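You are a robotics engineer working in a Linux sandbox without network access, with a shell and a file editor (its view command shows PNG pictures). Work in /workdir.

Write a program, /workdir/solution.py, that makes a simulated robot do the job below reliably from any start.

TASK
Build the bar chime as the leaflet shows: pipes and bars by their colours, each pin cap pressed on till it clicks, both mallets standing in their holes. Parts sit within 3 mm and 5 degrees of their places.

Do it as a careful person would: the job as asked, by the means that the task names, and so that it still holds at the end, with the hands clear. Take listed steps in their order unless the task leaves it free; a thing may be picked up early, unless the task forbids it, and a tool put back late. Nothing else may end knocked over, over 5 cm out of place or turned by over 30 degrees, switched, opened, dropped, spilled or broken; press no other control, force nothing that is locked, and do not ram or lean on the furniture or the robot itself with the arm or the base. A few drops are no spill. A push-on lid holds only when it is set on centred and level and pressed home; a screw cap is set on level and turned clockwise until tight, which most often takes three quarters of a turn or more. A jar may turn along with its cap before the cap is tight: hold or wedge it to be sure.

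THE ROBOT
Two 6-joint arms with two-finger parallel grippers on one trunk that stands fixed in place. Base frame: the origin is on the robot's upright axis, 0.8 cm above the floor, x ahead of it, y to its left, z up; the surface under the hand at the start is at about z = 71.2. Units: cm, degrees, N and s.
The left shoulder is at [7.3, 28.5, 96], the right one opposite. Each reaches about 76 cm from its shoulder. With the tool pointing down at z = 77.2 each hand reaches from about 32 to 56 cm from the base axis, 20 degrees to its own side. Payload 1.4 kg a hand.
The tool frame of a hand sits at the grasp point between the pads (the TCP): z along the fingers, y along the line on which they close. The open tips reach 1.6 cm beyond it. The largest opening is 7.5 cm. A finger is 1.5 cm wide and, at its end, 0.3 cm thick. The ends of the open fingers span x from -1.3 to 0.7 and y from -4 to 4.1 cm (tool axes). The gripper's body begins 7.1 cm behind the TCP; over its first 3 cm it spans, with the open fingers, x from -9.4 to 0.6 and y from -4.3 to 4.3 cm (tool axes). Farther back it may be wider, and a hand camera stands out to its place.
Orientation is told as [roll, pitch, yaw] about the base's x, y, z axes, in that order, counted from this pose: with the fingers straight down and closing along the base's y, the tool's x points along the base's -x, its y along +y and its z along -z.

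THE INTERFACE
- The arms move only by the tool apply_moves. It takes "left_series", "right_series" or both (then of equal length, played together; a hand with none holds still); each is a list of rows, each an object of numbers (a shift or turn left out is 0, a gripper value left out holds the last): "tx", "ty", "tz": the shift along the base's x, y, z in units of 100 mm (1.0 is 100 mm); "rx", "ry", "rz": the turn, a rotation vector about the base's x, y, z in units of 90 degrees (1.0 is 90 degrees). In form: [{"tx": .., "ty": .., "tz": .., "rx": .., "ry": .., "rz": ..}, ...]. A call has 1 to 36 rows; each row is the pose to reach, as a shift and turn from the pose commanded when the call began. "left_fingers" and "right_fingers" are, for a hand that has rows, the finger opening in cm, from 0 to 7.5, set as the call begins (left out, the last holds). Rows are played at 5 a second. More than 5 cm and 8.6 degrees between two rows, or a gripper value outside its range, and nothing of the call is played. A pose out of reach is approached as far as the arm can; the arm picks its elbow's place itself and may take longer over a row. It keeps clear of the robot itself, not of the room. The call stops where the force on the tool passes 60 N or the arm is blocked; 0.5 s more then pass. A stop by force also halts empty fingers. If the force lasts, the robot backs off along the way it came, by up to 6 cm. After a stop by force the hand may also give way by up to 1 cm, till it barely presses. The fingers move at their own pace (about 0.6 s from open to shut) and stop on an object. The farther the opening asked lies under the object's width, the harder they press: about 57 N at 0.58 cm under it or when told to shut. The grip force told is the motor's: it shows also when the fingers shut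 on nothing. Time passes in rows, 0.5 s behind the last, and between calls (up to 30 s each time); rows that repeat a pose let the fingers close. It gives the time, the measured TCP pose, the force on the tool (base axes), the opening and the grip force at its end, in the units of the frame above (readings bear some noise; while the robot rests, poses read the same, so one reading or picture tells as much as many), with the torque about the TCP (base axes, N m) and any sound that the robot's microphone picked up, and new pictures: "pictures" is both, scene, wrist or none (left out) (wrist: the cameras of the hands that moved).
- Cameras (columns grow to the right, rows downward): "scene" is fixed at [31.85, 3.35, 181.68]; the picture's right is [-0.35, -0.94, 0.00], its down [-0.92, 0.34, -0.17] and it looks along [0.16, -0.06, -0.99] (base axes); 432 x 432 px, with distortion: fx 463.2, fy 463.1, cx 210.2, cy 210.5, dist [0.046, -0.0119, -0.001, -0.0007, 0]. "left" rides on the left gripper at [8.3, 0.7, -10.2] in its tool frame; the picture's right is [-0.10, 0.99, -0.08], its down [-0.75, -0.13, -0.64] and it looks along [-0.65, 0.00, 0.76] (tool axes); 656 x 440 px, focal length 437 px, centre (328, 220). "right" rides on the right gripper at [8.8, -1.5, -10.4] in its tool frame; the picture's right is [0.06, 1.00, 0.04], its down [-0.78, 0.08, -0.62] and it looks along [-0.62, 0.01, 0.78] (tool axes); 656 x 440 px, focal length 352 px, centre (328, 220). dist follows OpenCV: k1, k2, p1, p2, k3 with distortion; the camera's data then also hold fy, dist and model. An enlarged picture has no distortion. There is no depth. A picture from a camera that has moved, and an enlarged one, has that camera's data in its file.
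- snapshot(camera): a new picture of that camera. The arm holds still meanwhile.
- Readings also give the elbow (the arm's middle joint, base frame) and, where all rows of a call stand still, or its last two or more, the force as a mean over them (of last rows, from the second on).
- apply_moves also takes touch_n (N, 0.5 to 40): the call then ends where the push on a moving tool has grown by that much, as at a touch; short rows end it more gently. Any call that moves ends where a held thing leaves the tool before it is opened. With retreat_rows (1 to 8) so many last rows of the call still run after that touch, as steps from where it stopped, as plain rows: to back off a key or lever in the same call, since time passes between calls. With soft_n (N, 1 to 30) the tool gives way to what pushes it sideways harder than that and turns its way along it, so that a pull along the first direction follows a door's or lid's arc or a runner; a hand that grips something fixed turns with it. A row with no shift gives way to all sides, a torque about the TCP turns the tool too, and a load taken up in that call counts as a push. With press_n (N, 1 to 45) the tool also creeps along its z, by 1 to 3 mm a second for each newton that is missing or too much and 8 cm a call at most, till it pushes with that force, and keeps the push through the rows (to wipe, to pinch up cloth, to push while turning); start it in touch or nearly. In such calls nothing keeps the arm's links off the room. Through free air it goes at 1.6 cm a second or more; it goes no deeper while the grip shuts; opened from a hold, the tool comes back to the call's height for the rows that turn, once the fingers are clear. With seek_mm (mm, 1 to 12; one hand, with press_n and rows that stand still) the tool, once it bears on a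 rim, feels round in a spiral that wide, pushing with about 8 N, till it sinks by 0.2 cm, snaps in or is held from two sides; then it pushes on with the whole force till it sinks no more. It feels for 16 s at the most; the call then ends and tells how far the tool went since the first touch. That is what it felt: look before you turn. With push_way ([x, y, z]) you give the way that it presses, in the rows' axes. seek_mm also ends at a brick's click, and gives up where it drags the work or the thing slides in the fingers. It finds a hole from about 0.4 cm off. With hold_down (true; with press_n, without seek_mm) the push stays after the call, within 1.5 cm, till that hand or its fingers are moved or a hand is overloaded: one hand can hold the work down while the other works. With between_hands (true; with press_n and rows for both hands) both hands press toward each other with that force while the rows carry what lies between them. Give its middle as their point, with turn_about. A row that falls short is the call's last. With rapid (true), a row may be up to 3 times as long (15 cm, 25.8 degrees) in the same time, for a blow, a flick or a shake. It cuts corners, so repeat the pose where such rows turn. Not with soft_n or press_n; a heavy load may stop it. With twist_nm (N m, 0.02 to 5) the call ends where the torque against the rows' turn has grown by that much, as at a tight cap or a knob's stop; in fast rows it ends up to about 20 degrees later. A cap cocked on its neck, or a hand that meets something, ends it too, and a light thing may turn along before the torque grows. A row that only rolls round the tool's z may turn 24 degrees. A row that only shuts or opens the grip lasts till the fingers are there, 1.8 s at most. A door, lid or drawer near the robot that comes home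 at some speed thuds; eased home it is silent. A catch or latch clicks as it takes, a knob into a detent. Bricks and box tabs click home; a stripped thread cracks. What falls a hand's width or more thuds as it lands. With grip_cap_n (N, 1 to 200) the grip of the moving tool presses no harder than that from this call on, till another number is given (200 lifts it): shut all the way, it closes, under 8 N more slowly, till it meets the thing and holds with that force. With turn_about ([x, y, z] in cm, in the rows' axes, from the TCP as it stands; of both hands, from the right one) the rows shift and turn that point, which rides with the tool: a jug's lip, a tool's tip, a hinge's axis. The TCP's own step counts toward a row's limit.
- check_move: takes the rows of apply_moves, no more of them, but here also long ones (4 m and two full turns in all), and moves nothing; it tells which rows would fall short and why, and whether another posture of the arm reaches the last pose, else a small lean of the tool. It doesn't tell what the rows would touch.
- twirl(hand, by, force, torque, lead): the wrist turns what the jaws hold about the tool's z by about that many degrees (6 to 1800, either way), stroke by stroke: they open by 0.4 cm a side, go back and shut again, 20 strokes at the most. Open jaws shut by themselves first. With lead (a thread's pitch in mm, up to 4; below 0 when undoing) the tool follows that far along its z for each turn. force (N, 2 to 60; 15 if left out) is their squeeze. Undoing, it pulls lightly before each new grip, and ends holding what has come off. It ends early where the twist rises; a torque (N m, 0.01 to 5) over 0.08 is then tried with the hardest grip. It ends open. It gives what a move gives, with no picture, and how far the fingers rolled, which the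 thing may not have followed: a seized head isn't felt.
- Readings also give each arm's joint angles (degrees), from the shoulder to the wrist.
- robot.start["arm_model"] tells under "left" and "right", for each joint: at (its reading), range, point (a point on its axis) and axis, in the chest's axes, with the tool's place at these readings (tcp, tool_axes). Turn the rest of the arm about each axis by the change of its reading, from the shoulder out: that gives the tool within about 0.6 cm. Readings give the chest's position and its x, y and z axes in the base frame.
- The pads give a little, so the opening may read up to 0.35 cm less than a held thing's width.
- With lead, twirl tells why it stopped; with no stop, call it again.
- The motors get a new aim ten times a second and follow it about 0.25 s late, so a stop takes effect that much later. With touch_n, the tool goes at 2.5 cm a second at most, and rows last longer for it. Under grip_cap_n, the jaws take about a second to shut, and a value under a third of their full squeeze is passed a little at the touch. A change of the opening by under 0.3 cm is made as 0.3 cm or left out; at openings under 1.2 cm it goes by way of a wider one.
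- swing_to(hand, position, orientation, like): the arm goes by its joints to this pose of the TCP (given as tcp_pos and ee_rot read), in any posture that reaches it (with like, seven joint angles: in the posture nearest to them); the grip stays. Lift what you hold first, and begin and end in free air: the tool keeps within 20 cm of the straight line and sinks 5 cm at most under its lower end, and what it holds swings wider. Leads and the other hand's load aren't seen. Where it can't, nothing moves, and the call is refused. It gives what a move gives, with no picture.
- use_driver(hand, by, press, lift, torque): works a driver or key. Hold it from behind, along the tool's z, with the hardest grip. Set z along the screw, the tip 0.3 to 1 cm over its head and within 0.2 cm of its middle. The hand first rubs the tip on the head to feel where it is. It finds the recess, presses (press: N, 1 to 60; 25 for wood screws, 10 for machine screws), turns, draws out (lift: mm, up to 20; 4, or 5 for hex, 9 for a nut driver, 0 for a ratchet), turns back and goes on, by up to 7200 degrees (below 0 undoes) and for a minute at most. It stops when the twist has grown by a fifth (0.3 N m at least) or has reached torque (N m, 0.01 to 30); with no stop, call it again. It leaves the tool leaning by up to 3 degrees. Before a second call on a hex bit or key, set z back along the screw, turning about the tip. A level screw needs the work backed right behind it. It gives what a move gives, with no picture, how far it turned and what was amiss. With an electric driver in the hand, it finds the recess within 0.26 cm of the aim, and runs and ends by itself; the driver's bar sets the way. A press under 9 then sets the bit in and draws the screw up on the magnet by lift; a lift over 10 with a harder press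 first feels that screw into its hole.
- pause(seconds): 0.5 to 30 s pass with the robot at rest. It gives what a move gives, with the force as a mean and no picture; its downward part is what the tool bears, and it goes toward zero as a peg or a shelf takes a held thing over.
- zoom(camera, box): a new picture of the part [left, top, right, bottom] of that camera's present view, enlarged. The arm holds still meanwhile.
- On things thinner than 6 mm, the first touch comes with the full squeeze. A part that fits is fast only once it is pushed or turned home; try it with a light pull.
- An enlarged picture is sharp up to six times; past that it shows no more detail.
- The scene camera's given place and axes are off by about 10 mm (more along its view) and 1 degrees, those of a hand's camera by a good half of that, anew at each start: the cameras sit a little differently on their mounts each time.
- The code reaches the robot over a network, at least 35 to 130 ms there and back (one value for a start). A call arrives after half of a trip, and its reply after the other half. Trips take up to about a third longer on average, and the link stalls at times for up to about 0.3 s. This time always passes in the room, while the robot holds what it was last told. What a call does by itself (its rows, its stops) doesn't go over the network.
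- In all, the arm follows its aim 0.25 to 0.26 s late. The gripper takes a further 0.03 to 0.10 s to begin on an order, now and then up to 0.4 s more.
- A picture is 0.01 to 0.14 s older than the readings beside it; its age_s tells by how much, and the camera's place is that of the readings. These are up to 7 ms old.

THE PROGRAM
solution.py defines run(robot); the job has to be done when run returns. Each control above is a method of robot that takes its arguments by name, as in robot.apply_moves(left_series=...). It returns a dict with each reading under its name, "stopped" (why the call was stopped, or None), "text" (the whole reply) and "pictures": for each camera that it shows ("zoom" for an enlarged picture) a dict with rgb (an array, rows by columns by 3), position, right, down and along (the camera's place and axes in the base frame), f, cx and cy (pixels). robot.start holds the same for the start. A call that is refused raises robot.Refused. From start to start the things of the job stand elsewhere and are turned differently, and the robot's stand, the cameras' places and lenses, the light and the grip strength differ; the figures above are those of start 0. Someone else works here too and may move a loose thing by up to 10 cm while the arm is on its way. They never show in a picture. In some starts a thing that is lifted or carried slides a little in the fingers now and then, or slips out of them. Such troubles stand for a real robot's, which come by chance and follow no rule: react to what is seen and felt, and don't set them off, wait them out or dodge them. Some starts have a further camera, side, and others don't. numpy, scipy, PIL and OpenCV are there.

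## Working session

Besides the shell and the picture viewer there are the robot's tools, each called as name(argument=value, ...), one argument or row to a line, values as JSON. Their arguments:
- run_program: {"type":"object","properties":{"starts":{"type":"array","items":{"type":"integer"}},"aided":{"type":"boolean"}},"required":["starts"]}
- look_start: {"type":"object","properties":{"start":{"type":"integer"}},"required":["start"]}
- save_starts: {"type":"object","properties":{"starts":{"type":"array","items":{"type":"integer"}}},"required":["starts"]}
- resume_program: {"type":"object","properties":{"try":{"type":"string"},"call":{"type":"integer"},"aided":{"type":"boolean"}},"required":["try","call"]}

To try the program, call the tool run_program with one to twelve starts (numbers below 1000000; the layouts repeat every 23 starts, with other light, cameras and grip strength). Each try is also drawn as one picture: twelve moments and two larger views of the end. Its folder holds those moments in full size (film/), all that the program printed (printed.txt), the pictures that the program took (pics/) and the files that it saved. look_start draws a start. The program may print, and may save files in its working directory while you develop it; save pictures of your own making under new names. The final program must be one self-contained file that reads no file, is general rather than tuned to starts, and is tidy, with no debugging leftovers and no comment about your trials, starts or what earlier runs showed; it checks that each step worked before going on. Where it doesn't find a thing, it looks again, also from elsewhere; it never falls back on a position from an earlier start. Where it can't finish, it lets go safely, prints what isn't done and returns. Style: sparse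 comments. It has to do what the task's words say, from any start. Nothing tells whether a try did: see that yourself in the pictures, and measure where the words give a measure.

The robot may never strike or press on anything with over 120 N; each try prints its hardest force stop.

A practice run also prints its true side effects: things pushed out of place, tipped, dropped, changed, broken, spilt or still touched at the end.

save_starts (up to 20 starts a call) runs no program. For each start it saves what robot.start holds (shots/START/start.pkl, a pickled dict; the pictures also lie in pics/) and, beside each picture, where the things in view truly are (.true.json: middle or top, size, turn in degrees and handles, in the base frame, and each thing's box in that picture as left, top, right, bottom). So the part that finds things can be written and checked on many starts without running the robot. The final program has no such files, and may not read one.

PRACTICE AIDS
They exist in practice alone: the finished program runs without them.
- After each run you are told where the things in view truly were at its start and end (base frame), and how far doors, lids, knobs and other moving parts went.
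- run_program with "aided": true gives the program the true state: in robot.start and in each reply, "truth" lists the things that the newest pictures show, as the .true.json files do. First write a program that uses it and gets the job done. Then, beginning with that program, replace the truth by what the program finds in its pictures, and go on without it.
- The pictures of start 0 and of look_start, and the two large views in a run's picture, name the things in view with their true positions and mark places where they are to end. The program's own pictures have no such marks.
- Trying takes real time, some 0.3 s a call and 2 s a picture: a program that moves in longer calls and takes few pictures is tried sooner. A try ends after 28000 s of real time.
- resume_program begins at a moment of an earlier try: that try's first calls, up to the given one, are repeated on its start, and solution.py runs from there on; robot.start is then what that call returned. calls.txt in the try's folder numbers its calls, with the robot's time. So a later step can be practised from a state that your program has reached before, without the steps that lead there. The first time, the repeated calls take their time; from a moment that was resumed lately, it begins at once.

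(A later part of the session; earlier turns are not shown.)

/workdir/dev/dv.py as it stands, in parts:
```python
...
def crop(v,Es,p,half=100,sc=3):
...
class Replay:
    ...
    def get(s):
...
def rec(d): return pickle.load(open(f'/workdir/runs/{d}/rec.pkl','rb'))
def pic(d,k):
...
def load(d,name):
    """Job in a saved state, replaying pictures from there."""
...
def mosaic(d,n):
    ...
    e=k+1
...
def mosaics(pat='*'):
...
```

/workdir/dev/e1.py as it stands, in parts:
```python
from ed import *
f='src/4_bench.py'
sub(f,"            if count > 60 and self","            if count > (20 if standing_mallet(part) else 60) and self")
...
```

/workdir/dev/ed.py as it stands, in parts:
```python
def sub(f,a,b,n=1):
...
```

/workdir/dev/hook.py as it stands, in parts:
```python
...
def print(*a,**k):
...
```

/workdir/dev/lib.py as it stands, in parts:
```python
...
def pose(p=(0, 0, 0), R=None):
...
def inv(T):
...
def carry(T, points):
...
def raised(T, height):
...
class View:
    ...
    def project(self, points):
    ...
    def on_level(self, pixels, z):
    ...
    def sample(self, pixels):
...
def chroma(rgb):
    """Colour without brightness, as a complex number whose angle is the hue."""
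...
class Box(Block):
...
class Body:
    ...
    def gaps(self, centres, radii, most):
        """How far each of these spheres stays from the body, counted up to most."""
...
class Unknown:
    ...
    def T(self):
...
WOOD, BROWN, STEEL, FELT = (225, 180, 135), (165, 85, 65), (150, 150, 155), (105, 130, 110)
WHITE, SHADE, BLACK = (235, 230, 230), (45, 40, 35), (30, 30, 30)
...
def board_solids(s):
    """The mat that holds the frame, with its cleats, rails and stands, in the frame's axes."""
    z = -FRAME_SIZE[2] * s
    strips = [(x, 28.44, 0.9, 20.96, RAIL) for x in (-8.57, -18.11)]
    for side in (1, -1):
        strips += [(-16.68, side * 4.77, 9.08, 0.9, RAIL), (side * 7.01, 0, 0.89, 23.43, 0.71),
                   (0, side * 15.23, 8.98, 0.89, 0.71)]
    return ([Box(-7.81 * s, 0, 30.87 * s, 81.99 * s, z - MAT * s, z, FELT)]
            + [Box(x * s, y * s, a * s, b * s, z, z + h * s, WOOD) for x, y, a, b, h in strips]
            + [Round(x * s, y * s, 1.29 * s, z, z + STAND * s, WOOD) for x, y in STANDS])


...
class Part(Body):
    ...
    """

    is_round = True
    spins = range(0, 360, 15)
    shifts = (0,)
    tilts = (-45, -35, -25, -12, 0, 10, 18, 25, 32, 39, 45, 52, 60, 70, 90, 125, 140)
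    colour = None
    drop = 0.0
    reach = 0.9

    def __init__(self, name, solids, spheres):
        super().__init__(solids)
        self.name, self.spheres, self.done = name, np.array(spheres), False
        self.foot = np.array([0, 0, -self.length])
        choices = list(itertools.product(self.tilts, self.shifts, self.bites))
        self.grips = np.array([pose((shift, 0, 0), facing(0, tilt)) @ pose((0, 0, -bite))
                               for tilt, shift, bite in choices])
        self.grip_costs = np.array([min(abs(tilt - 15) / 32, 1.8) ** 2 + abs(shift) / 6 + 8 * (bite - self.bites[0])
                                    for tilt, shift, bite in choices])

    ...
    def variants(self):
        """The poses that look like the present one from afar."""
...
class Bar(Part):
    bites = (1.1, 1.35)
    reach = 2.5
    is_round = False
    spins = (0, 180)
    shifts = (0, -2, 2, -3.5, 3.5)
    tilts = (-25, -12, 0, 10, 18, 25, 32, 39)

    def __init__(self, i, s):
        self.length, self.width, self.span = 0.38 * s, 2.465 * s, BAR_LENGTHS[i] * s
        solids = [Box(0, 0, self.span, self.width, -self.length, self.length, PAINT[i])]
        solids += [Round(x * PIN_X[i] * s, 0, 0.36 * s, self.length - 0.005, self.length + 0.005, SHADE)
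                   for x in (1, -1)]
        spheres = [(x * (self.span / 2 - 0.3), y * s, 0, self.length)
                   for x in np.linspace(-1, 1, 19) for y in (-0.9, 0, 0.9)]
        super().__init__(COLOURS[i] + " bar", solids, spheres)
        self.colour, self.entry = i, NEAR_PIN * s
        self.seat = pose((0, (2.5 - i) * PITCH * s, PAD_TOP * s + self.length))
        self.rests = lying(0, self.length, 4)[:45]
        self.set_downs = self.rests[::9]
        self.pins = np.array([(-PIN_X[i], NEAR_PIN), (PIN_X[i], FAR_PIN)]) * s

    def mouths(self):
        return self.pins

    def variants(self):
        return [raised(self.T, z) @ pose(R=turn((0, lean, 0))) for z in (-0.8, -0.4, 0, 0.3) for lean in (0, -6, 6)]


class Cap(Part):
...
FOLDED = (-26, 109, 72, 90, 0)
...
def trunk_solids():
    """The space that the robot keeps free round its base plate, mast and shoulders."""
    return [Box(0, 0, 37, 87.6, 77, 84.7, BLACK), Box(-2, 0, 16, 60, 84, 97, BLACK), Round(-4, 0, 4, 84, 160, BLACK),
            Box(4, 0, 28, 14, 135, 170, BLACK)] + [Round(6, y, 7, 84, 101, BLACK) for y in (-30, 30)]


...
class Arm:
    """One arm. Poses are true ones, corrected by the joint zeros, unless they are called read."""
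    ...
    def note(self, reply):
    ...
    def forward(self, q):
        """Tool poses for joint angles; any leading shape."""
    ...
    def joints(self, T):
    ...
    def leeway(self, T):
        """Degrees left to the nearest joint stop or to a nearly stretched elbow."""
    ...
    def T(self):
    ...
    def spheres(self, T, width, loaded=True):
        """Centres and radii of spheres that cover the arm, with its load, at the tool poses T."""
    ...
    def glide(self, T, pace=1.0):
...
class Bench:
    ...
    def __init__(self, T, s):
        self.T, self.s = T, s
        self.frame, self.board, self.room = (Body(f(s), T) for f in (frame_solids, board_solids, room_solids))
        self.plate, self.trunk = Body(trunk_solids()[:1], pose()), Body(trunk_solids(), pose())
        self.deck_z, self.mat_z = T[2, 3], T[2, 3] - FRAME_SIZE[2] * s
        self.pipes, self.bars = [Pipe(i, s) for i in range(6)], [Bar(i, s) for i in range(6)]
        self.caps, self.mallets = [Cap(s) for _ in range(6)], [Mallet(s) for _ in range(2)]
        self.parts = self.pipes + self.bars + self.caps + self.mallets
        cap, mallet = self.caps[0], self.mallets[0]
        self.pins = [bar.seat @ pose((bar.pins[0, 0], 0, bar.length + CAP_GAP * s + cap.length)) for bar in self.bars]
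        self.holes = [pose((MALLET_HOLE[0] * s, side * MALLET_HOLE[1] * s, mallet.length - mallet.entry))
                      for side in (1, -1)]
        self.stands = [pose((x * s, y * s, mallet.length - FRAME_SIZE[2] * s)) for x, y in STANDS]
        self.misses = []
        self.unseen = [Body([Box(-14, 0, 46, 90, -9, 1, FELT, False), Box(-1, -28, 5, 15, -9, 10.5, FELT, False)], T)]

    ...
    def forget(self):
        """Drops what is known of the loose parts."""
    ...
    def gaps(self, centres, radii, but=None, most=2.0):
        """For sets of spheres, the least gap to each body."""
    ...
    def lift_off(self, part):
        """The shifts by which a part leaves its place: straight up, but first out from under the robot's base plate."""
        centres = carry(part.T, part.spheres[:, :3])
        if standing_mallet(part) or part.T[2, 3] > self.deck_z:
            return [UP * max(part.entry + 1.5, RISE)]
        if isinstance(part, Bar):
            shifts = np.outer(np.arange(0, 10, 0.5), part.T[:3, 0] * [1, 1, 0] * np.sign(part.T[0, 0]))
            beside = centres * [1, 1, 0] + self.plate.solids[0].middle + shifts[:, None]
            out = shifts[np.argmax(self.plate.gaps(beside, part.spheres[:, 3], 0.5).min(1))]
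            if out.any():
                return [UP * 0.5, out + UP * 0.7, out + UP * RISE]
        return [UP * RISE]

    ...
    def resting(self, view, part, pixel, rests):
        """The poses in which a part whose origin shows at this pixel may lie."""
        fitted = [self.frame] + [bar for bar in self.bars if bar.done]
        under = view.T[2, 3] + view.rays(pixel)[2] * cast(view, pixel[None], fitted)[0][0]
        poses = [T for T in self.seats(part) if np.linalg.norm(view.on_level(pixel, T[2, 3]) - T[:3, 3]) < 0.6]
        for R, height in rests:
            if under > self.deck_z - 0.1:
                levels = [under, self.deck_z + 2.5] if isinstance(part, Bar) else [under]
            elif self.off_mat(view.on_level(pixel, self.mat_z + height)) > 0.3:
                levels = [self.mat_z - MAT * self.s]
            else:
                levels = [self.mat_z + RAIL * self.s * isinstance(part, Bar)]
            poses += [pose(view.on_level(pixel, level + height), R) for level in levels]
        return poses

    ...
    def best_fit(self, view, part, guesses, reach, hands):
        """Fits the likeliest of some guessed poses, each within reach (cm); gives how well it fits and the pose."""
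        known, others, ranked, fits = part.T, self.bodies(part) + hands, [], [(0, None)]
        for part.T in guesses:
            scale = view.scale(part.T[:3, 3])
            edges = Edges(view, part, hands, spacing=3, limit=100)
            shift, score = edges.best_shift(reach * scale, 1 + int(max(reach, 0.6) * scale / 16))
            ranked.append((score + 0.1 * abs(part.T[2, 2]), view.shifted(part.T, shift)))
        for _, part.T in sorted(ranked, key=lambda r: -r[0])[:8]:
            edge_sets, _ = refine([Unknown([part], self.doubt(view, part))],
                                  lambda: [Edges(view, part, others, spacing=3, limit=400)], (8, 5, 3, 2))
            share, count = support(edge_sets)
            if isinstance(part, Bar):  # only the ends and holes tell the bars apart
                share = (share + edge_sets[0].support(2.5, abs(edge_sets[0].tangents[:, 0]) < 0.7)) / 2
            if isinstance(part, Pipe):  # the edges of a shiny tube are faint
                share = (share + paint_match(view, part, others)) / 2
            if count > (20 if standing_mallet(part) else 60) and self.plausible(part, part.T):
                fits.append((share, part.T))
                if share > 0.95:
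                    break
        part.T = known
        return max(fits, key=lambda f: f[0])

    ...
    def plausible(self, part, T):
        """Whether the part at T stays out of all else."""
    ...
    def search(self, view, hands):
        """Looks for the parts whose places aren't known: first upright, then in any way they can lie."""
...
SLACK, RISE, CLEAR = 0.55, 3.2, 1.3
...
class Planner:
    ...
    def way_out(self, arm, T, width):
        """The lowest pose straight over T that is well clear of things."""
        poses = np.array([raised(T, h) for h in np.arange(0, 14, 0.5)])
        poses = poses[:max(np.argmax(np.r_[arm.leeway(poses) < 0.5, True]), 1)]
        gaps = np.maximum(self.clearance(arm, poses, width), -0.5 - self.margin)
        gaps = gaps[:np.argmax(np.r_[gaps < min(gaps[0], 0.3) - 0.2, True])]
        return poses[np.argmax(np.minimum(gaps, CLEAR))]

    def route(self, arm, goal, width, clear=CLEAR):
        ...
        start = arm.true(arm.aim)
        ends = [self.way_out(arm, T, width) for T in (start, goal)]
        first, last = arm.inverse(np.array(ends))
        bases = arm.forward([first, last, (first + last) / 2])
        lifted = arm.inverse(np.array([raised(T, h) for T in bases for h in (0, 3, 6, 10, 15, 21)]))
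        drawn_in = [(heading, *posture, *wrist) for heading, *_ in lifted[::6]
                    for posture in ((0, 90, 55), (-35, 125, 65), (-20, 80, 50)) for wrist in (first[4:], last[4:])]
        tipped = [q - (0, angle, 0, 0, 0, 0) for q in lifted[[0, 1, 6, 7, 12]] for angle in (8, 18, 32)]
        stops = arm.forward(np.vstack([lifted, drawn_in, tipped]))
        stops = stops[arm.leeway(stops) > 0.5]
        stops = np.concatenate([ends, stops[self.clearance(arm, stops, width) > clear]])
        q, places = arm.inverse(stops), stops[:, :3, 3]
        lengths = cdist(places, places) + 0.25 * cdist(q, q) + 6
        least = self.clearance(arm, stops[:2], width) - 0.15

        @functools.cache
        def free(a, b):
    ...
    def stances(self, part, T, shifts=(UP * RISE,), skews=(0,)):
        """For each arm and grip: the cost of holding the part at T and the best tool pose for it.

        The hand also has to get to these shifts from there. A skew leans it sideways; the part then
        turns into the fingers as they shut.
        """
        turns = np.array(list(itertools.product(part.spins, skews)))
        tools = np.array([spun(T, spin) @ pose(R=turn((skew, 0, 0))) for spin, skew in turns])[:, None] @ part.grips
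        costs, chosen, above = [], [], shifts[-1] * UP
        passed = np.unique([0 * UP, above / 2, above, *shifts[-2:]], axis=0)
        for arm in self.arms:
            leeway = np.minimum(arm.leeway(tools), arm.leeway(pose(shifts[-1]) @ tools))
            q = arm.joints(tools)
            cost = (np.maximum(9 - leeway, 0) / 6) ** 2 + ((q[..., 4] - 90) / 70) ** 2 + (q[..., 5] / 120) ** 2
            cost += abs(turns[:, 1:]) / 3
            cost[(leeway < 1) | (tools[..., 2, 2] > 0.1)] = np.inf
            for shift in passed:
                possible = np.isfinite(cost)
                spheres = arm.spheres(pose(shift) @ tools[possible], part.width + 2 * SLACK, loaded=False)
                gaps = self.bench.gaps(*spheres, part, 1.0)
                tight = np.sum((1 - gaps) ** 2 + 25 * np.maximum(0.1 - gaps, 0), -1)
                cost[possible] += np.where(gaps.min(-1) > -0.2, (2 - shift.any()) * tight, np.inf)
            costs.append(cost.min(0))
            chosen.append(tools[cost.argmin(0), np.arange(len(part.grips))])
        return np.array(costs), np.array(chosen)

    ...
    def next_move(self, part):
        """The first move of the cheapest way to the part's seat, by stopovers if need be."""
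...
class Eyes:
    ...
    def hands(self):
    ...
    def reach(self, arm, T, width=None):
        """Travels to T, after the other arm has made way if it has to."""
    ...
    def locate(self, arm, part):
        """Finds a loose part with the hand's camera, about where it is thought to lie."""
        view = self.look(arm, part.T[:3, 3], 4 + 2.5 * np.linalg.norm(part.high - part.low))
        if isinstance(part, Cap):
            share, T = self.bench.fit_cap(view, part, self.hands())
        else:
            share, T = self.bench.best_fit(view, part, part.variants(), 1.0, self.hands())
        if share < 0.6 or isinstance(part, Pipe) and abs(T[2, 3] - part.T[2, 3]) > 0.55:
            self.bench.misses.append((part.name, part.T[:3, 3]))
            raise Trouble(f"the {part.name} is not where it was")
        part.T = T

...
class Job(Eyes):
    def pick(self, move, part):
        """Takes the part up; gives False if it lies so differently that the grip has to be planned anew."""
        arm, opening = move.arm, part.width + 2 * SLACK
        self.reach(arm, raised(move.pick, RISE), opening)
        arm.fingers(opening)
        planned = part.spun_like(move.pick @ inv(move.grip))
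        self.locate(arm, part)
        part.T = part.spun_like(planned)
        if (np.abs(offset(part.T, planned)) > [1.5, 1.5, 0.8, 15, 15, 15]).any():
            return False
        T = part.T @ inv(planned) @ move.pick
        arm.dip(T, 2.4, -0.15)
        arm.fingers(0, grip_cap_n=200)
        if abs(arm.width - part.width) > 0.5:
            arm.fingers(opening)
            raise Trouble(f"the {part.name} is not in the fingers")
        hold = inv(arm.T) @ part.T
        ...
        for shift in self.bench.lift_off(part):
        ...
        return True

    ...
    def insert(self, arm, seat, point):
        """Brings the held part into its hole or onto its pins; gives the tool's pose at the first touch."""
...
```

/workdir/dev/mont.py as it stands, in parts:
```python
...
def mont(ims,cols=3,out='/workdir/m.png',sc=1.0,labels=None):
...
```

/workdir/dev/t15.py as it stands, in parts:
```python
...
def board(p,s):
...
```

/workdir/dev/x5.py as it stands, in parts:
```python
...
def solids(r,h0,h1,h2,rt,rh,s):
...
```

View /workdir/m.png

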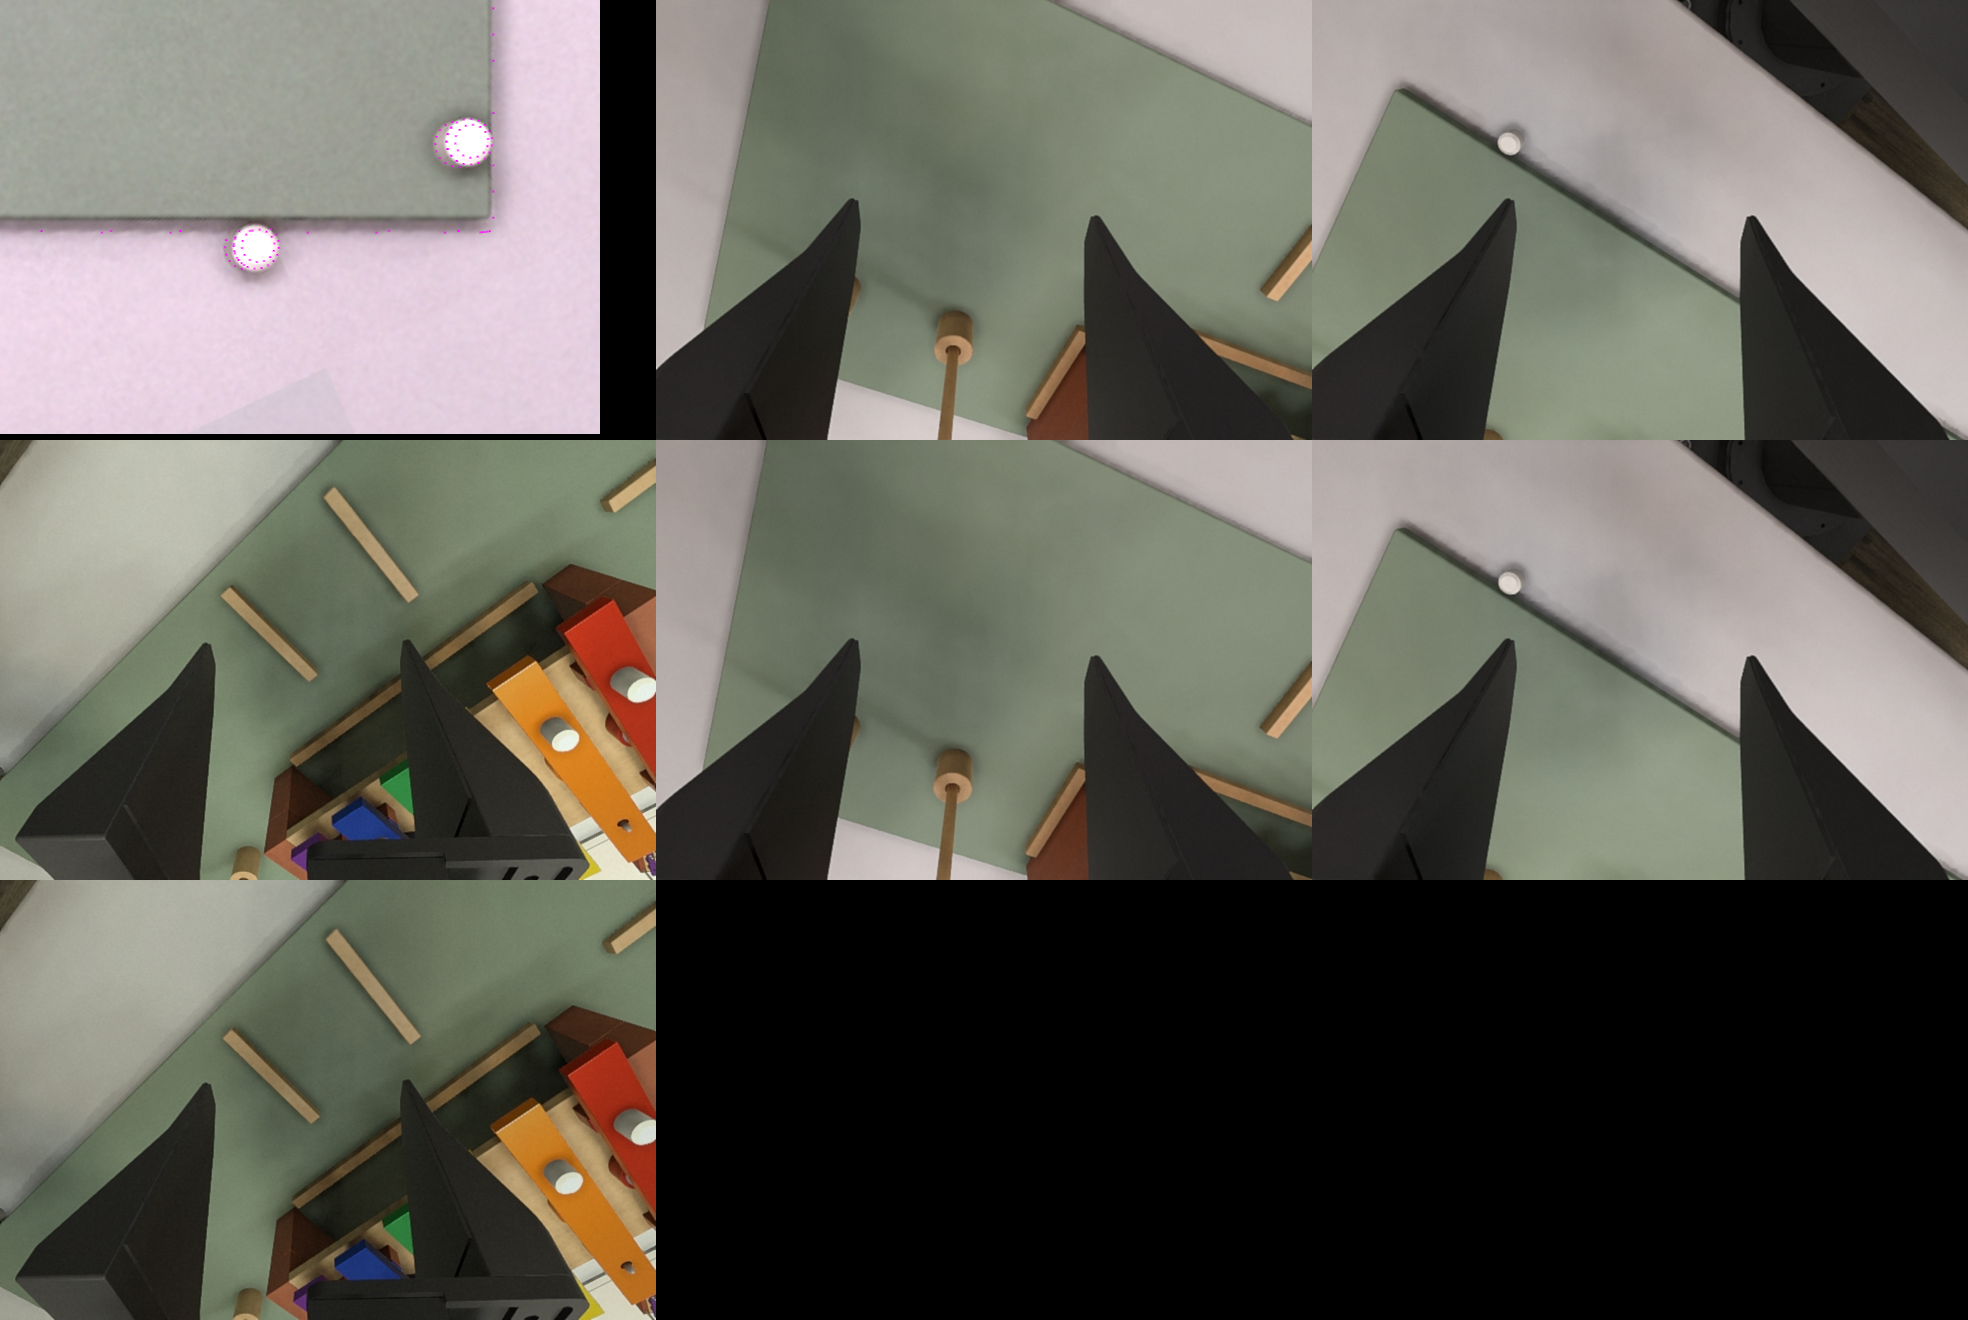

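```bash
cd /workdir/dev && cat > y13.py <<'EOF'
from dv import *
seen=set()
for tag,v,B in mosaics():
    if tag[:6] in seen or tag[:3] not in('025','028','032'): continue
    seen.add(tag[:6]); m=B.board.solids[0]; z=B.mat_z-B.deck_z; out=[]
    ds=np.arange(-1,1,.04)
    def edge(p0,p1,n):
        P=np.linspace(p0,p1,60)[:,None]+ds[:,None]*n; px=v.project(carry(B.T,P)); g=(chroma(v.sample(px))/chroma(FELT)).real
        g=np.median(g,0); t=(g[:8].mean()+g[-8:].mean())/2; return ds[np.argmax(g<t)]
    x0,x1=m.middle[0]-m.half[0],m.middle[0]+m.half[0]; y=m.half[1]
    print(tag,'s %.3f'%B.s,'near',np.array([edge((x0,a,z),(x0,a+15,z),(-1,0,0)) for a in(-38,-8,15)]),'far',np.array([edge((x1,a,z),(x1,a+15,z),(1,0,0)) for a in(-38,22)]),'sides',np.array([edge((-12,k*y,z),(5,k*y,z),(0,k,0)) for k in(-1,1)]),carry(inv(B.T),v.T[:3,3]).round())
EOF
python y13.py; python - <<'EOF'
import sys; sys.path.insert(0,'/workdir/dev')
from dv import *
L=rec('032_start33')
for k in range(263,272):
    r=L[k][2]; print(k,L[k][0],L[k][1],r.get('time_s'),r.get('left_tcp_pos'),r.get('left_width'),r.get('left_grasp_force'),r.get('left_force'),r.get('stopped'))
EOF
```

```text
025_06_058 s 1.021 near [-0.12 -0.12 -0.2 ] far [-0.08 -0.04] sides [-0.04 -0.04] [-51. -25. 107.]
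025_08_058 s 1.044 near [-0.36 -0.36 -0.36] far [-0.04 -0.04] sides [-0.04 -0.04] [-21.   6. 102.]
025_10_063 s 1.028 near [-0.2 -0.2 -0.2] far [-0.08 -0.04] sides [-0.04 -0.04] [-41.  -8.  95.]
025_11_060 s 0.978 near [-0.36 -0.36 -0.36] far [-0.08 -0.04] sides [-0.04 -0.04] [-20. -21. 100.]
025_24_057 s 1.034 near [-0.4 -0.4 -0.4] far [0.   0.04] sides [-0.04 -0.04] [ -0.   3. 102.]
025_26_058 s 0.982 near [-0.2  -0.2  -0.24] far [-0.04 -0.04] sides [-0.04 -0.04] [-46.  12. 134.]
028_23_062 s 1.005 near [-0.32 -0.32 -0.36] far [-0.04 -0.04] sides [-0.04 -0.04] [-24.   5. 102.]
028_25_061 s 0.994 near [-0.16 -0.16 -0.16] far [-0.04 -0.04] sides [-0.04 -0.04] [-42.   2.  97.]
028_27_057 s 0.988 near [-0.32 -0.32 -0.32] far [-0.08 -0.04] sides [-0.04 -0.04] [-22. -23.  99.]
028_28_058 s 1.048 near [-0.28 -0.28 -0.28] far [-0.04 -0.04] sides [-0.04 -0.04] [-35. -10. 109.]
028_30_063 s 1.045 near [-0.24 -0.24 -0.24] far [-0.04 -0.04] sides [-0.04 -0.04] [-44.  -2. 133.]
028_32_060 s 0.989 near [-0.12 -0.12 -0.12] far [-0.08 -0.04] sides [-0.04 -0.04] [-46.  -9.  95.]
032_29_063 s 1.020 near [-0.24 -0.24 -0.24] far [-0.04 -0.04] sides [ 0.04 -0.04] [-43. -33. 144.]
032_31_058 s 1.045 near [-0.4  -0.4  -0.36] far [-0.08 -0.08] sides [-0.08 -0.04] [-22. -23. 100.]
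032_33_063 s 1.027 near [-0.32 -0.32 -0.32] far [-0.04 -0.04] sides [-0.04 -0.04] [-28.  -9.  99.]
032_34_057 s 0.978 near [-0.28 -0.24 -0.24] far [-0.04 -0.04] sides [ 0.04 -0.04] [-34. -34. 130.]
032_47_058 s 1.031 near [-0.12 -0.12 -0.12] far [-0.08 -0.04] sides [-0.08 -0.04] [-52. -21. 104.]
032_49_062 s 0.981 near [-0.32 -0.28 -0.28] far [-0.04 -0.04] sides [-0.04  0.  ] [-29. -21. 100.]
263 snapshot {'camera': 'left'} None None None None None None
264 apply_moves {} 476.5 [34.89, 32.97, 77.74] 3.67 0.1 [0.0, 0.1, -0.4] None
265 apply_moves {} 479.2 [34.78, 33.02, 75.26] 3.67 0.1 [-0.2, 0.2, 1.0] None
266 apply_moves {'grip_cap_n': 200, 'left_fingers': 0.0} 480.6 [34.76, 33.02, 75.24] 2.46 53.1 [-0.4, -1.0, 0.3] None
267 apply_moves {} 482.4 [34.64, 32.96, 78.3] 0.0 41.1 [1.2, -0.2, -1.8] stopped in row 6 (left hand): the held thing left the tool; the commanded pose is now the measured one
268 swing_to {'hand': 'left', 'position': [34.64, 32.96, 78.3], 'orientation': [-0.4, -8.9, 7.9], 'like': [-6.2, 21.4, 0.0, 127.4, 22.3, 89.8, 1.6]} 483.1 [34.62, 32.97, 78.28] 0.0 40.9 [-0.3, -0.5, -0.2] None
269 apply_moves {} 484.3 [34.62, 32.97, 78.28] 0.0 40.7 [-0.8, -0.2, 0.0] None
270 apply_moves {} 487.7 [16.1, 47.42, 105.0] 0.0 40.3 [0.4, 0.1, 1.0] None
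271 apply_moves {} 491.3 [16.09, 47.39, 105.11] 0.0 40.8 [0.3, -0.3, -1.0] None
```

```bash
cd /workdir/dev && python - <<'EOF'
from ed import *
sub('src/2_kit.py','Box(-7.81 * s, 0, 30.87 * s, 81.99 * s,','Box(-7.66 * s, 0, 30.52 * s, 81.95 * s,')
sub('src/3_arm.py','Box(0, 0, 37, 87.6, 77, 84.7, BLACK)','Box(0, 0, 37, 91, 77, 84.7, BLACK)')
sub('src/4_bench.py','Body(trunk_solids()[:1], pose()), Body','Body([Box(0, 0, 31, 89.2, 77, 83, BLACK)], pose()), Body')
sub('src/4_bench.py','''            out = shifts[np.argmax(self.plate.gaps(beside, part.spheres[:, 3], 0.5).min(1))]''','''            out = shifts[np.argmax(self.plate.gaps(beside, part.spheres[:, 3], 3).min(1))]''')
sub('src/4_bench.py','np.arange(0, 10, 0.5)','np.arange(0, 14, 0.5)')
sub('src/4_bench.py','''            poses += [pose(view.on_level(pixel, level + height), R) for level in levels]
''','''            poses += [pose(view.on_level(pixel, level + height), R) @ pose((x, 0, 0))
                      for level in levels for x in part.half_hidden]
''')
sub('src/2_kit.py','''    reach = 0.9
''','''    reach = 0.9
    half_hidden = (0,)
''')
sub('src/2_kit.py','''    reach = 2.5
''','''    reach = 2.5
    half_hidden = (0, -4.5, 4.5)
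''')
sub('src/4_bench.py','and self.plausible(part, part.T):','and (known is not None or self.plausible(part, part.T)):')
sub('src/6_eyes.py','part.variants(), 1.0, self.hands())','part.variants(), 1.3, self.hands())')
sub('src/6_eyes.py','abs(T[2, 3] - part.T[2, 3]) > 0.55:','abs(T[2, 3] - part.T[2, 3]) > 0.4 + 0.2 * len(self.plan.failed):')
sub('src/7_job.py','[1.5, 1.5, 0.8, 15, 15, 15]','[1.5, 1.5, 1.1, 15, 15, 15]')
sub('src/5_plan.py','gaps.min(-1) > -0.2,','gaps.min(-1) > -0.4,')
EOF
cat ../src/*.py > lib.py; cat u1.py p2.py; cat > y14.py <<'EOF'
from dv import *
J,v=mosaic('032_start47',239); B=J.bench
t=time.time(); B.forget(); B.search(v,J.hands()); print(time.time()-t)
for p in B.bars: print(p.name,None if p.T is None else (carry(inv(B.T),p.T[:3,3]),p.T[:3,3]))
B.bars[0].T=B.T@B.bars[0].seat; B.bars[0].done=True
p=B.bars[1]; print(B.lift_off(p))
c,T=J.plan.stances(p,p.T,B.lift_off(p),(0,-7,7,-14,14)); ch=list(itertools.product(p.tilts,p.shifts,p.bites))
print([(ch[k],round(c[0,k],1)) for k in np.argsort(c[0])[:8]])
m=J.plan.next_move(p); print(m.arm.side,ch[int(np.abs(p.grips-m.grip).sum((1,2)).argmin())],m.target is not None,m.arm.joints(m.pick))
print(m.arm.limits)
EOF
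python y14.py
```

```text
from dv import *
ims=[];lab=[]
for name,v,B in mosaics(sys.argv[1] if len(sys.argv)>1 else '*'):
    t0=time.time(); B.search(v,[]); tr=truth(int(name[4:6])%23); out=[]
    for p in B.parts:
        if p.done: continue
        if p.T is None: out.append('MISSING '+p.name); continue
        c=carry(p.T,(p.low+p.high)/2); E=Edges(v,p,B.bodies(),3); E.match(2)
        d=min([np.linalg.norm(c-t['centre']) for t in tr if set(p.name.split())<=set(t['name'].split())]+[99])
        if isinstance(p,Cap): ims.append(crop(v,[],p.T[:3,3],24,1.2))
        elif d>1.6 or E.support()<.65 or p.T[2,2]<.995: out.append(f"{p.name} {E.support()*100:.0f}"+(f'!{d:.1f}' if d>1.6 else '')+(f'^{np.degrees(np.arccos(p.T[2,2])):.0f}' if p.T[2,2]<.999 else ''))
    print(name,f'{time.time()-t0:.0f}s',*out,sep=' | ')
mont(ims,30,out='/workdir/m%s.png'%(sys.argv[2] if len(sys.argv)>2 else ''))
from dv import *
Arm.play=fake_play
def desc(m,part):
    k=int(np.abs(part.grips-m.grip).sum((1,2)).argmin()); t,s,b=list(itertools.product(part.tilts,part.shifts,part.bites))[k]
    return f"{m.arm.side[0]}{t}"+(f"s{s}" if s else '')+('b' if b!=part.bites[0] else '')
for i in eval(sys.argv[1]):
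    t0=time.time(); J=true_job(i); B=J.bench; P=J.plan; out=[]
    for part in B.parts:
        d=[]
        try:
            for _ in range(5):
                m=P.next_move(part); a=m.arm; w=P.other(a); d.append(desc(m,part))
                target=m.place@inv(m.grip); point=carry(target,(0,0,part.entry-part.drop-part.length))
                J.reach(a,raised(m.pick,RISE),part.width+2*SLACK); a.glide(m.pick); a.load,a.hold=part,inv(m.grip); a.width=part.width
                [a.glide(pose(s)@m.pick) for s in B.lift_off(part)]; d[-1]+=f'[{np.hypot(*B.lift_off(part)[-1][:2]):.1f}]'.replace('[0.0]','')+'.'
                J.reach(a,raised(m.place,part.entry-part.drop+1 if m.target is None else 2)); d[-1]=d[-1][:-1]; part.T=a.T@a.hold
                if m.target is None:
                    J.watch(a,m.place,point)
                    if not J.watching: d[-1]+='?'
                    else: e=(w.T@w.mount)[:3,3]-point; d[-1]+=f'({abs(unit(e)@m.place[:3,1]):.1f})'
                a.glide(m.place); a.load=None; part.T=target; a.width=part.width+2*SLACK; a.glide(raised(m.place,RISE))
                if m.target is None: break
        except Trouble as e:
            d.append(str(e))
            for a in J.arms: a.load=None; a.aim=a.read=a.forward([0,*FOLDED])
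        part.T=B.T@part.seat; part.done=True; out.append('>'.join(d))
    print(i,' | '.join(' '.join(out[a:b]) for a,b in ((0,6),(6,12),(12,18),(18,20))),J.robot.rows,round(time.time()-t0))
7.023617744445801
red bar (array([-13.77,  26.45,  -6.72]), array([22.47, 36.43, 73.64]))
orange bar (array([-13.75,  37.88,  -6.73]), array([14.38, 44.51, 73.63]))
yellow bar (array([-13.74,  20.76,  -6.75]), array([26.52, 32.44, 73.61]))
green bar (array([-13.72,  32.18,  -6.77]), array([18.43, 40.5 , 73.59]))
blue bar (array([-14.73,  -1.36,  -6.74]), array([41.5 , 16.13, 73.62]))
purple bar (array([-19.89,  -0.64,  -6.73]), array([37.36, 12.99, 73.62]))
[array([0. , 0. , 0.5]), array([9.5 , 9.59, 0.7 ]), array([9.5 , 9.59, 3.2 ])]
[((-25, 3.5, 1.35), np.float64(25.6)), ((-12, 3.5, 1.35), np.float64(31.2)), ((-25, 3.5, 1.1), np.float64(33.0)), ((-12, 3.5, 1.1), np.float64(37.3)), ((-25, 2, 1.1), np.float64(inf)), ((-25, 2, 1.35), np.float64(inf)), ((-25, 0, 1.1), np.float64(inf)), ((-25, 0, 1.35), np.float64(inf))]
left (-12, 3.5, 1.35) True [-54.05  31.8  128.51  31.29  90.73  -6.89]
[[-148.  173.]
 [ -88.  118.]
 [   2.  175.]
 [ -88.   88.]
 [   2.  178.]
 [-118.  118.]]
```

```bash
cd /workdir/dev && python - <<'EOF'
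from ed import *
sub('src/2_kit.py','''    shifts = (0, -2, 2, -3.5, 3.5)
    tilts = (-25, -12, 0, 10, 18, 25, 32, 39)''','''    shifts = (0, -2, 2, -3.5, 3.5, -6, 6)
    tilts = (-38, -25, -12, 0, 10, 18, 25, 32, 39)''')
sub('src/2_kit.py','+ abs(shift) / 6 +','+ (shift / 4) ** 2 +')
EOF
cat ../src/*.py > lib.py; cat > y15.py <<'EOF'
from dv import *
Arm.play=fake_play
for dx,dy in ((0,0),(-2,0),(0,-3),(-4,0),(-3,-3),(0,-8),(3,-10),(0,6)):
    J,S=load('032_start47','st_239'); B=J.bench; J.robot.rows=0
    B.bars[1].T=B.T@pose((-13.75,37.88,-6.73))
    for b in [B,B.frame,B.board,B.room]+B.parts: b.T=pose((dx,dy,0))@b.T
    out=[]
    for p in B.bars[:4]:
        ch=list(itertools.product(p.tilts,p.shifts,p.bites)); d=[]
        try:
          for _ in range(4):
            m=J.plan.next_move(p); a=m.arm; k=int(np.abs(p.grips-m.grip).sum((1,2)).argmin()); lo=B.lift_off(p)
            d.append(f'{ch[k]} c{J.plan.stances(p,p.T,lo,(0,-7,7,-14,14))[0][J.arms.index(a),k]:.0f} o{np.hypot(*lo[-1][:2]):.0f}')
            J.reach(a,raised(m.pick,RISE),p.width+2*SLACK); a.glide(m.pick); a.load,a.hold=p,inv(m.grip); a.width=p.width
            [a.glide(pose(s)@m.pick) for s in lo]
            J.reach(a,raised(m.place,4)); a.glide(m.place); a.load=None; p.T=m.place@inv(m.grip); a.glide(raised(m.place,RISE))
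            if m.target is None: break
        except Trouble as e: d.append(str(e)); a.load=None; a.aim=a.read=a.forward([0,*FOLDED])
        p.T=B.T@p.seat; p.done=True; out.append(' > '.join(d))
    print(dx,dy,*out,sep=' | ')
EOF
time python y15.py
```

```text
0 | 0 | (-12, 2, 1.1) c0 o5 | (-25, 6, 1.35) c9 o14 > no free way for the left arm | (0, 2, 1.1) c0 o0 | (-12, 6, 1.35) c1 o9
-2 | 0 | (-12, 2, 1.1) c1 o8 | (-25, 6, 1.35) c5 o14 > no free way for the left arm | (-12, -2, 1.1) c1 o1 | no grip reaches the green bar
0 | -3 | (-12, 2, 1.1) c0 o5 | (-12, 6, 1.35) c12 o14 | (0, 2, 1.1) c0 o0 | (-12, 6, 1.35) c1 o9
-4 | 0 | (-12, 3.5, 1.35) c6 o11 > (0, 2, 1.35) c2 o0 | (-25, 6, 1.35) c5 o14 > no free way for the left arm | (-12, 2, 1.1) c1 o4 | no grip reaches the green bar
-3 | -3 | (-12, 2, 1.1) c4 o10 | no grip reaches the orange bar | (-12, -2, 1.1) c2 o3 | no grip reaches the green bar
0 | -8 | (-12, 2, 1.1) c0 o5 | no grip reaches the orange bar | (0, 2, 1.1) c0 o0 | (-12, 6, 1.35) c1 o9
3 | -10 | (-12, -2, 1.1) c0 o1 | (-38, 6, 1.35) c12 o12 > no free way for the left arm | (18, 2, 1.1) c1 o0 | (-12, 2, 1.1) c0 o5
0 | 6 | (-12, 0, 1.1) c1 o5 | (-12, -2, 1.1) c1 o6 | (0, 2, 1.1) c0 o0 | (-12, 2, 1.35) c1 o8 > (0, -2, 1.35) c2 o0
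real	0m37.183s
user	0m41.960s
sys	0m0.160s
```

```bash
cd /workdir/dev && python - <<'EOF'
from ed import *
sub('src/2_kit.py','''        self.grip_costs = np.array([min(abs(tilt - 15) / 32, 1.8) ** 2 + (shift / 4) ** 2 + 8 * (bite - self.bites[0])
                                    for tilt, shift, bite in choices])''','''        self.grip_costs = np.array([min(abs(tilt - 15) / 32, 1.8) ** 2 + np.interp(abs(shift), (0, 3.5, 6), (0, 0.6, 5))
                                    + 8 * (bite - self.bites[0]) for tilt, shift, bite in choices])''')
EOF
cat ../src/*.py > lib.py; cat > y16.py <<'EOF'
from dv import *
import traceback
Arm.play=fake_play
J,S=load('032_start47','st_239'); B=J.bench; J.robot.rows=0
B.bars[1].T=B.T@pose((-13.75,37.88,-6.73)); p=B.bars[0]; p.T=B.T@p.seat; p.done=True
p=B.bars[1]; ch=list(itertools.product(p.tilts,p.shifts,p.bites)); names=['frame','board','room','plate']+[q.name for q in B.parts if q is not p]+['trunk']
def G(T,w):
    g=B.gaps(*a.spheres(T,w),p,2); return {n:round(float(x),2) for n,x in zip(names,g) if x<1.5},round(float(a.leeway(T)),1),a.joints(T).round()
m=J.plan.next_move(p); a=m.arm; k=int(np.abs(p.grips-m.grip).sum((1,2)).argmin()); lo=B.lift_off(p); print(ch[k],m.target); w=p.width+2*SLACK
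for h in (0,3.2,6,10): print(h,G(raised(m.pick,h),w))
try:
    J.reach(a,raised(m.pick,RISE),w); a.glide(m.pick); a.load,a.hold=p,inv(m.grip); a.width=p.width
    for s in lo: a.glide(pose(s)@m.pick); print(s,G(a.T,a.width))
    for h in (0,4,8): print('place',G(raised(m.place,h),a.width))
    J.reach(a,raised(m.place,4))
except Trouble: print(traceback.format_exc()[:300])
EOF
python y16.py
```

```text
(-25, 6, 1.35) None
0 ({'board': 0.12}, 25.4, array([-55.,  48., 106.,  52.,  87., -11.]))
3.2 ({}, 25.3, array([-55.,  43., 106.,  57.,  87., -11.]))
6 ({}, 25.1, array([-55.,  38., 105.,  62.,  87., -11.]))
10 ({}, 18.7, array([-55.,  33., 103.,  69.,  87., -11.]))
[0.  0.  0.5] ({'board': 0.38}, 25.4, array([-55.,  47., 106.,  53.,  87., -11.]))
[9.52 9.57 0.7 ] ({'board': 0.58, 'room': 0.05}, 6.2, array([-52.,  73.,  51.,  82.,  86.,  -8.]))
[9.52 9.57 3.2 ] ({'room': 0.05, 'trunk': 1.16}, 3.2, array([-52.,  70.,  50.,  85.,  86.,  -8.]))
place ({'frame': -0.5, 'orange pipe': 0.33, 'red bar': 1.12}, 3.1, array([  20.,   18.,  128.,   22.,  112., -115.]))
place ({}, 3.1, array([  20.,   12.,  124.,   31.,  112., -115.]))
place ({}, 3.1, array([  20.,    8.,  119.,   41.,  112., -115.]))
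Traceback (most recent call last):
  File "/workdir/dev/y16.py", line 15, in <module>
    J.reach(a,raised(m.place,4))
    ~~~~~~~^^^^^^^^^^^^^^^^^^^^^
  File "/workdir/dev/lib.py", line 1582, in reach
    self.travel(arm, T, width)
    ~~~~~~~~~~~^^^^^^^^^^^^^^^
  File "/workdir/dev/lib.py", line 1
```

```bash
cd /workdir/dev && python - <<'EOF'
from ed import *
sub('src/5_plan.py','''        stops = arm.forward(np.vstack([lifted, drawn_in, tipped]))''','''        turned = [q - (angle, tip, 0, 0, 0, 0) for q in (first, last) for angle in (-12, 12) for tip in (3, 16)]
        stops = arm.forward(np.vstack([lifted, drawn_in, tipped, turned]))''')
sub('src/4_bench.py','part.spheres[:, 3], 3).min(1)','part.spheres[:, 3], 2.2).min(1)')
EOF
cat ../src/*.py > lib.py; python y16.py; python y15.py
```

```text
(-25, 6, 1.35) None
0 ({'board': 0.12}, 25.4, array([-55.,  48., 106.,  52.,  87., -11.]))
3.2 ({}, 25.3, array([-55.,  43., 106.,  57.,  87., -11.]))
6 ({}, 25.1, array([-55.,  38., 105.,  62.,  87., -11.]))
10 ({}, 18.7, array([-55.,  33., 103.,  69.,  87., -11.]))
[0.  0.  0.5] ({'board': 0.38}, 25.4, array([-55.,  47., 106.,  53.,  87., -11.]))
[8.82 8.86 0.7 ] ({'board': 0.58, 'room': 0.08}, 9.0, array([-53.,  70.,  57.,  79.,  86.,  -8.]))
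[8.82 8.86 3.2 ] ({'room': 0.08, 'trunk': 0.45}, 6.4, array([-53.,  67.,  57.,  82.,  86.,  -8.]))
place ({'frame': -0.5, 'orange pipe': 0.33, 'red bar': 1.12}, 3.1, array([  20.,   18.,  128.,   22.,  112., -115.]))
place ({}, 3.1, array([  20.,   12.,  124.,   31.,  112., -115.]))
place ({}, 3.1, array([  20.,    8.,  119.,   41.,  112., -115.]))
0 | 0 | (-12, 2, 1.1) c0 o4 | (-25, 6, 1.35) c7 o12 | (0, 2, 1.1) c0 o0 | (-25, 3.5, 1.35) c2 o8
-2 | 0 | (-12, 2, 1.1) c1 o7 | (-25, 6, 1.35) c5 o14 | (-12, -2, 1.1) c1 o0 | no grip reaches the green bar
0 | -3 | (-12, 2, 1.1) c0 o4 | (-12, 6, 1.35) c12 o14 | (0, 2, 1.1) c0 o0 | (-25, 3.5, 1.35) c2 o8
-4 | 0 | (-12, 3.5, 1.35) c6 o10 > (0, 2, 1.35) c2 o0 | (-25, 6, 1.35) c5 o14 | (-12, 2, 1.1) c1 o3 | no grip reaches the green bar
-3 | -3 | (-12, 2, 1.1) c4 o8 | no grip reaches the orange bar | (-12, -2, 1.1) c2 o2 | no grip reaches the green bar
0 | -8 | (-12, 2, 1.1) c0 o4 | no grip reaches the orange bar | (0, 2, 1.1) c0 o0 | (-25, 3.5, 1.35) c2 o8
3 | -10 | (-12, -2, 1.1) c0 o0 | (-38, 6, 1.35) c11 o11 > no free way for the left arm | (18, 2, 1.1) c1 o0 | (-12, 2, 1.1) c1 o4
0 | 6 | (-12, 0, 1.1) c1 o4 | (-12, -2, 1.1) c1 o6 | (0, 2, 1.1) c0 o0 | (-12, 2, 1.35) c1 o7 > (0, -2, 1.35) c2 o0
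```

```bash
cd /workdir/dev && cat m7.py; cat > y17.py <<'EOF'
from dv import *
d='032_start33'; ims=[];lab=[]; L=rec(d)
for k in [k for k in range(575,680) if L[k][0]=='snapshot' and L[k][1]['camera']!='scene']:
    J,S=load(d,'st_589'); B=J.bench; B.forget()
    for m,s in zip(B.mallets,B.stands): m.T=B.T@s
    for a in J.arms: a.note(L[k-1][2])
    a=J.arms[L[k][1]['camera']=='right']; v=pic(d,k); v.T=a.T@a.mount
    B.caps+=[Cap(B.s) for _ in range(4)]; B.parts+=B.caps[6:]
    B.search(v,J.hands())
    for c in B.caps:
        if not c.done and c.T is not None: ims.append(crop(v,[],c.T[:3,3],60,1.5)); lab.append(f'{k} %.2f'%(v.sample(v.project(c.T[:3,3][None])).max()/np.median(v.rgb[::20,::20]))); print(k,carry(inv(B.T),c.T[:3,3]))
mont(ims,10,labels=lab)
EOF
python y17.py
```

```text
def main(robot):
    global LIMIT; LIMIT=480
    J,S=restore(robot,'/workdir/runs/025_start11','397')
    for k in range(6): J.place_next(False)
    J.build(); J.finish(); print('The bar chime')
586 [-24.48 -34.91  -8.44]
589 [ -5.7  -11.3   -7.08]
610 [-24.48 -34.91  -8.44]
613 [-5.95 11.64 -7.08]
613 [ -5.7  -11.42  -7.08]
634 [-24.49 -34.92  -8.44]
```

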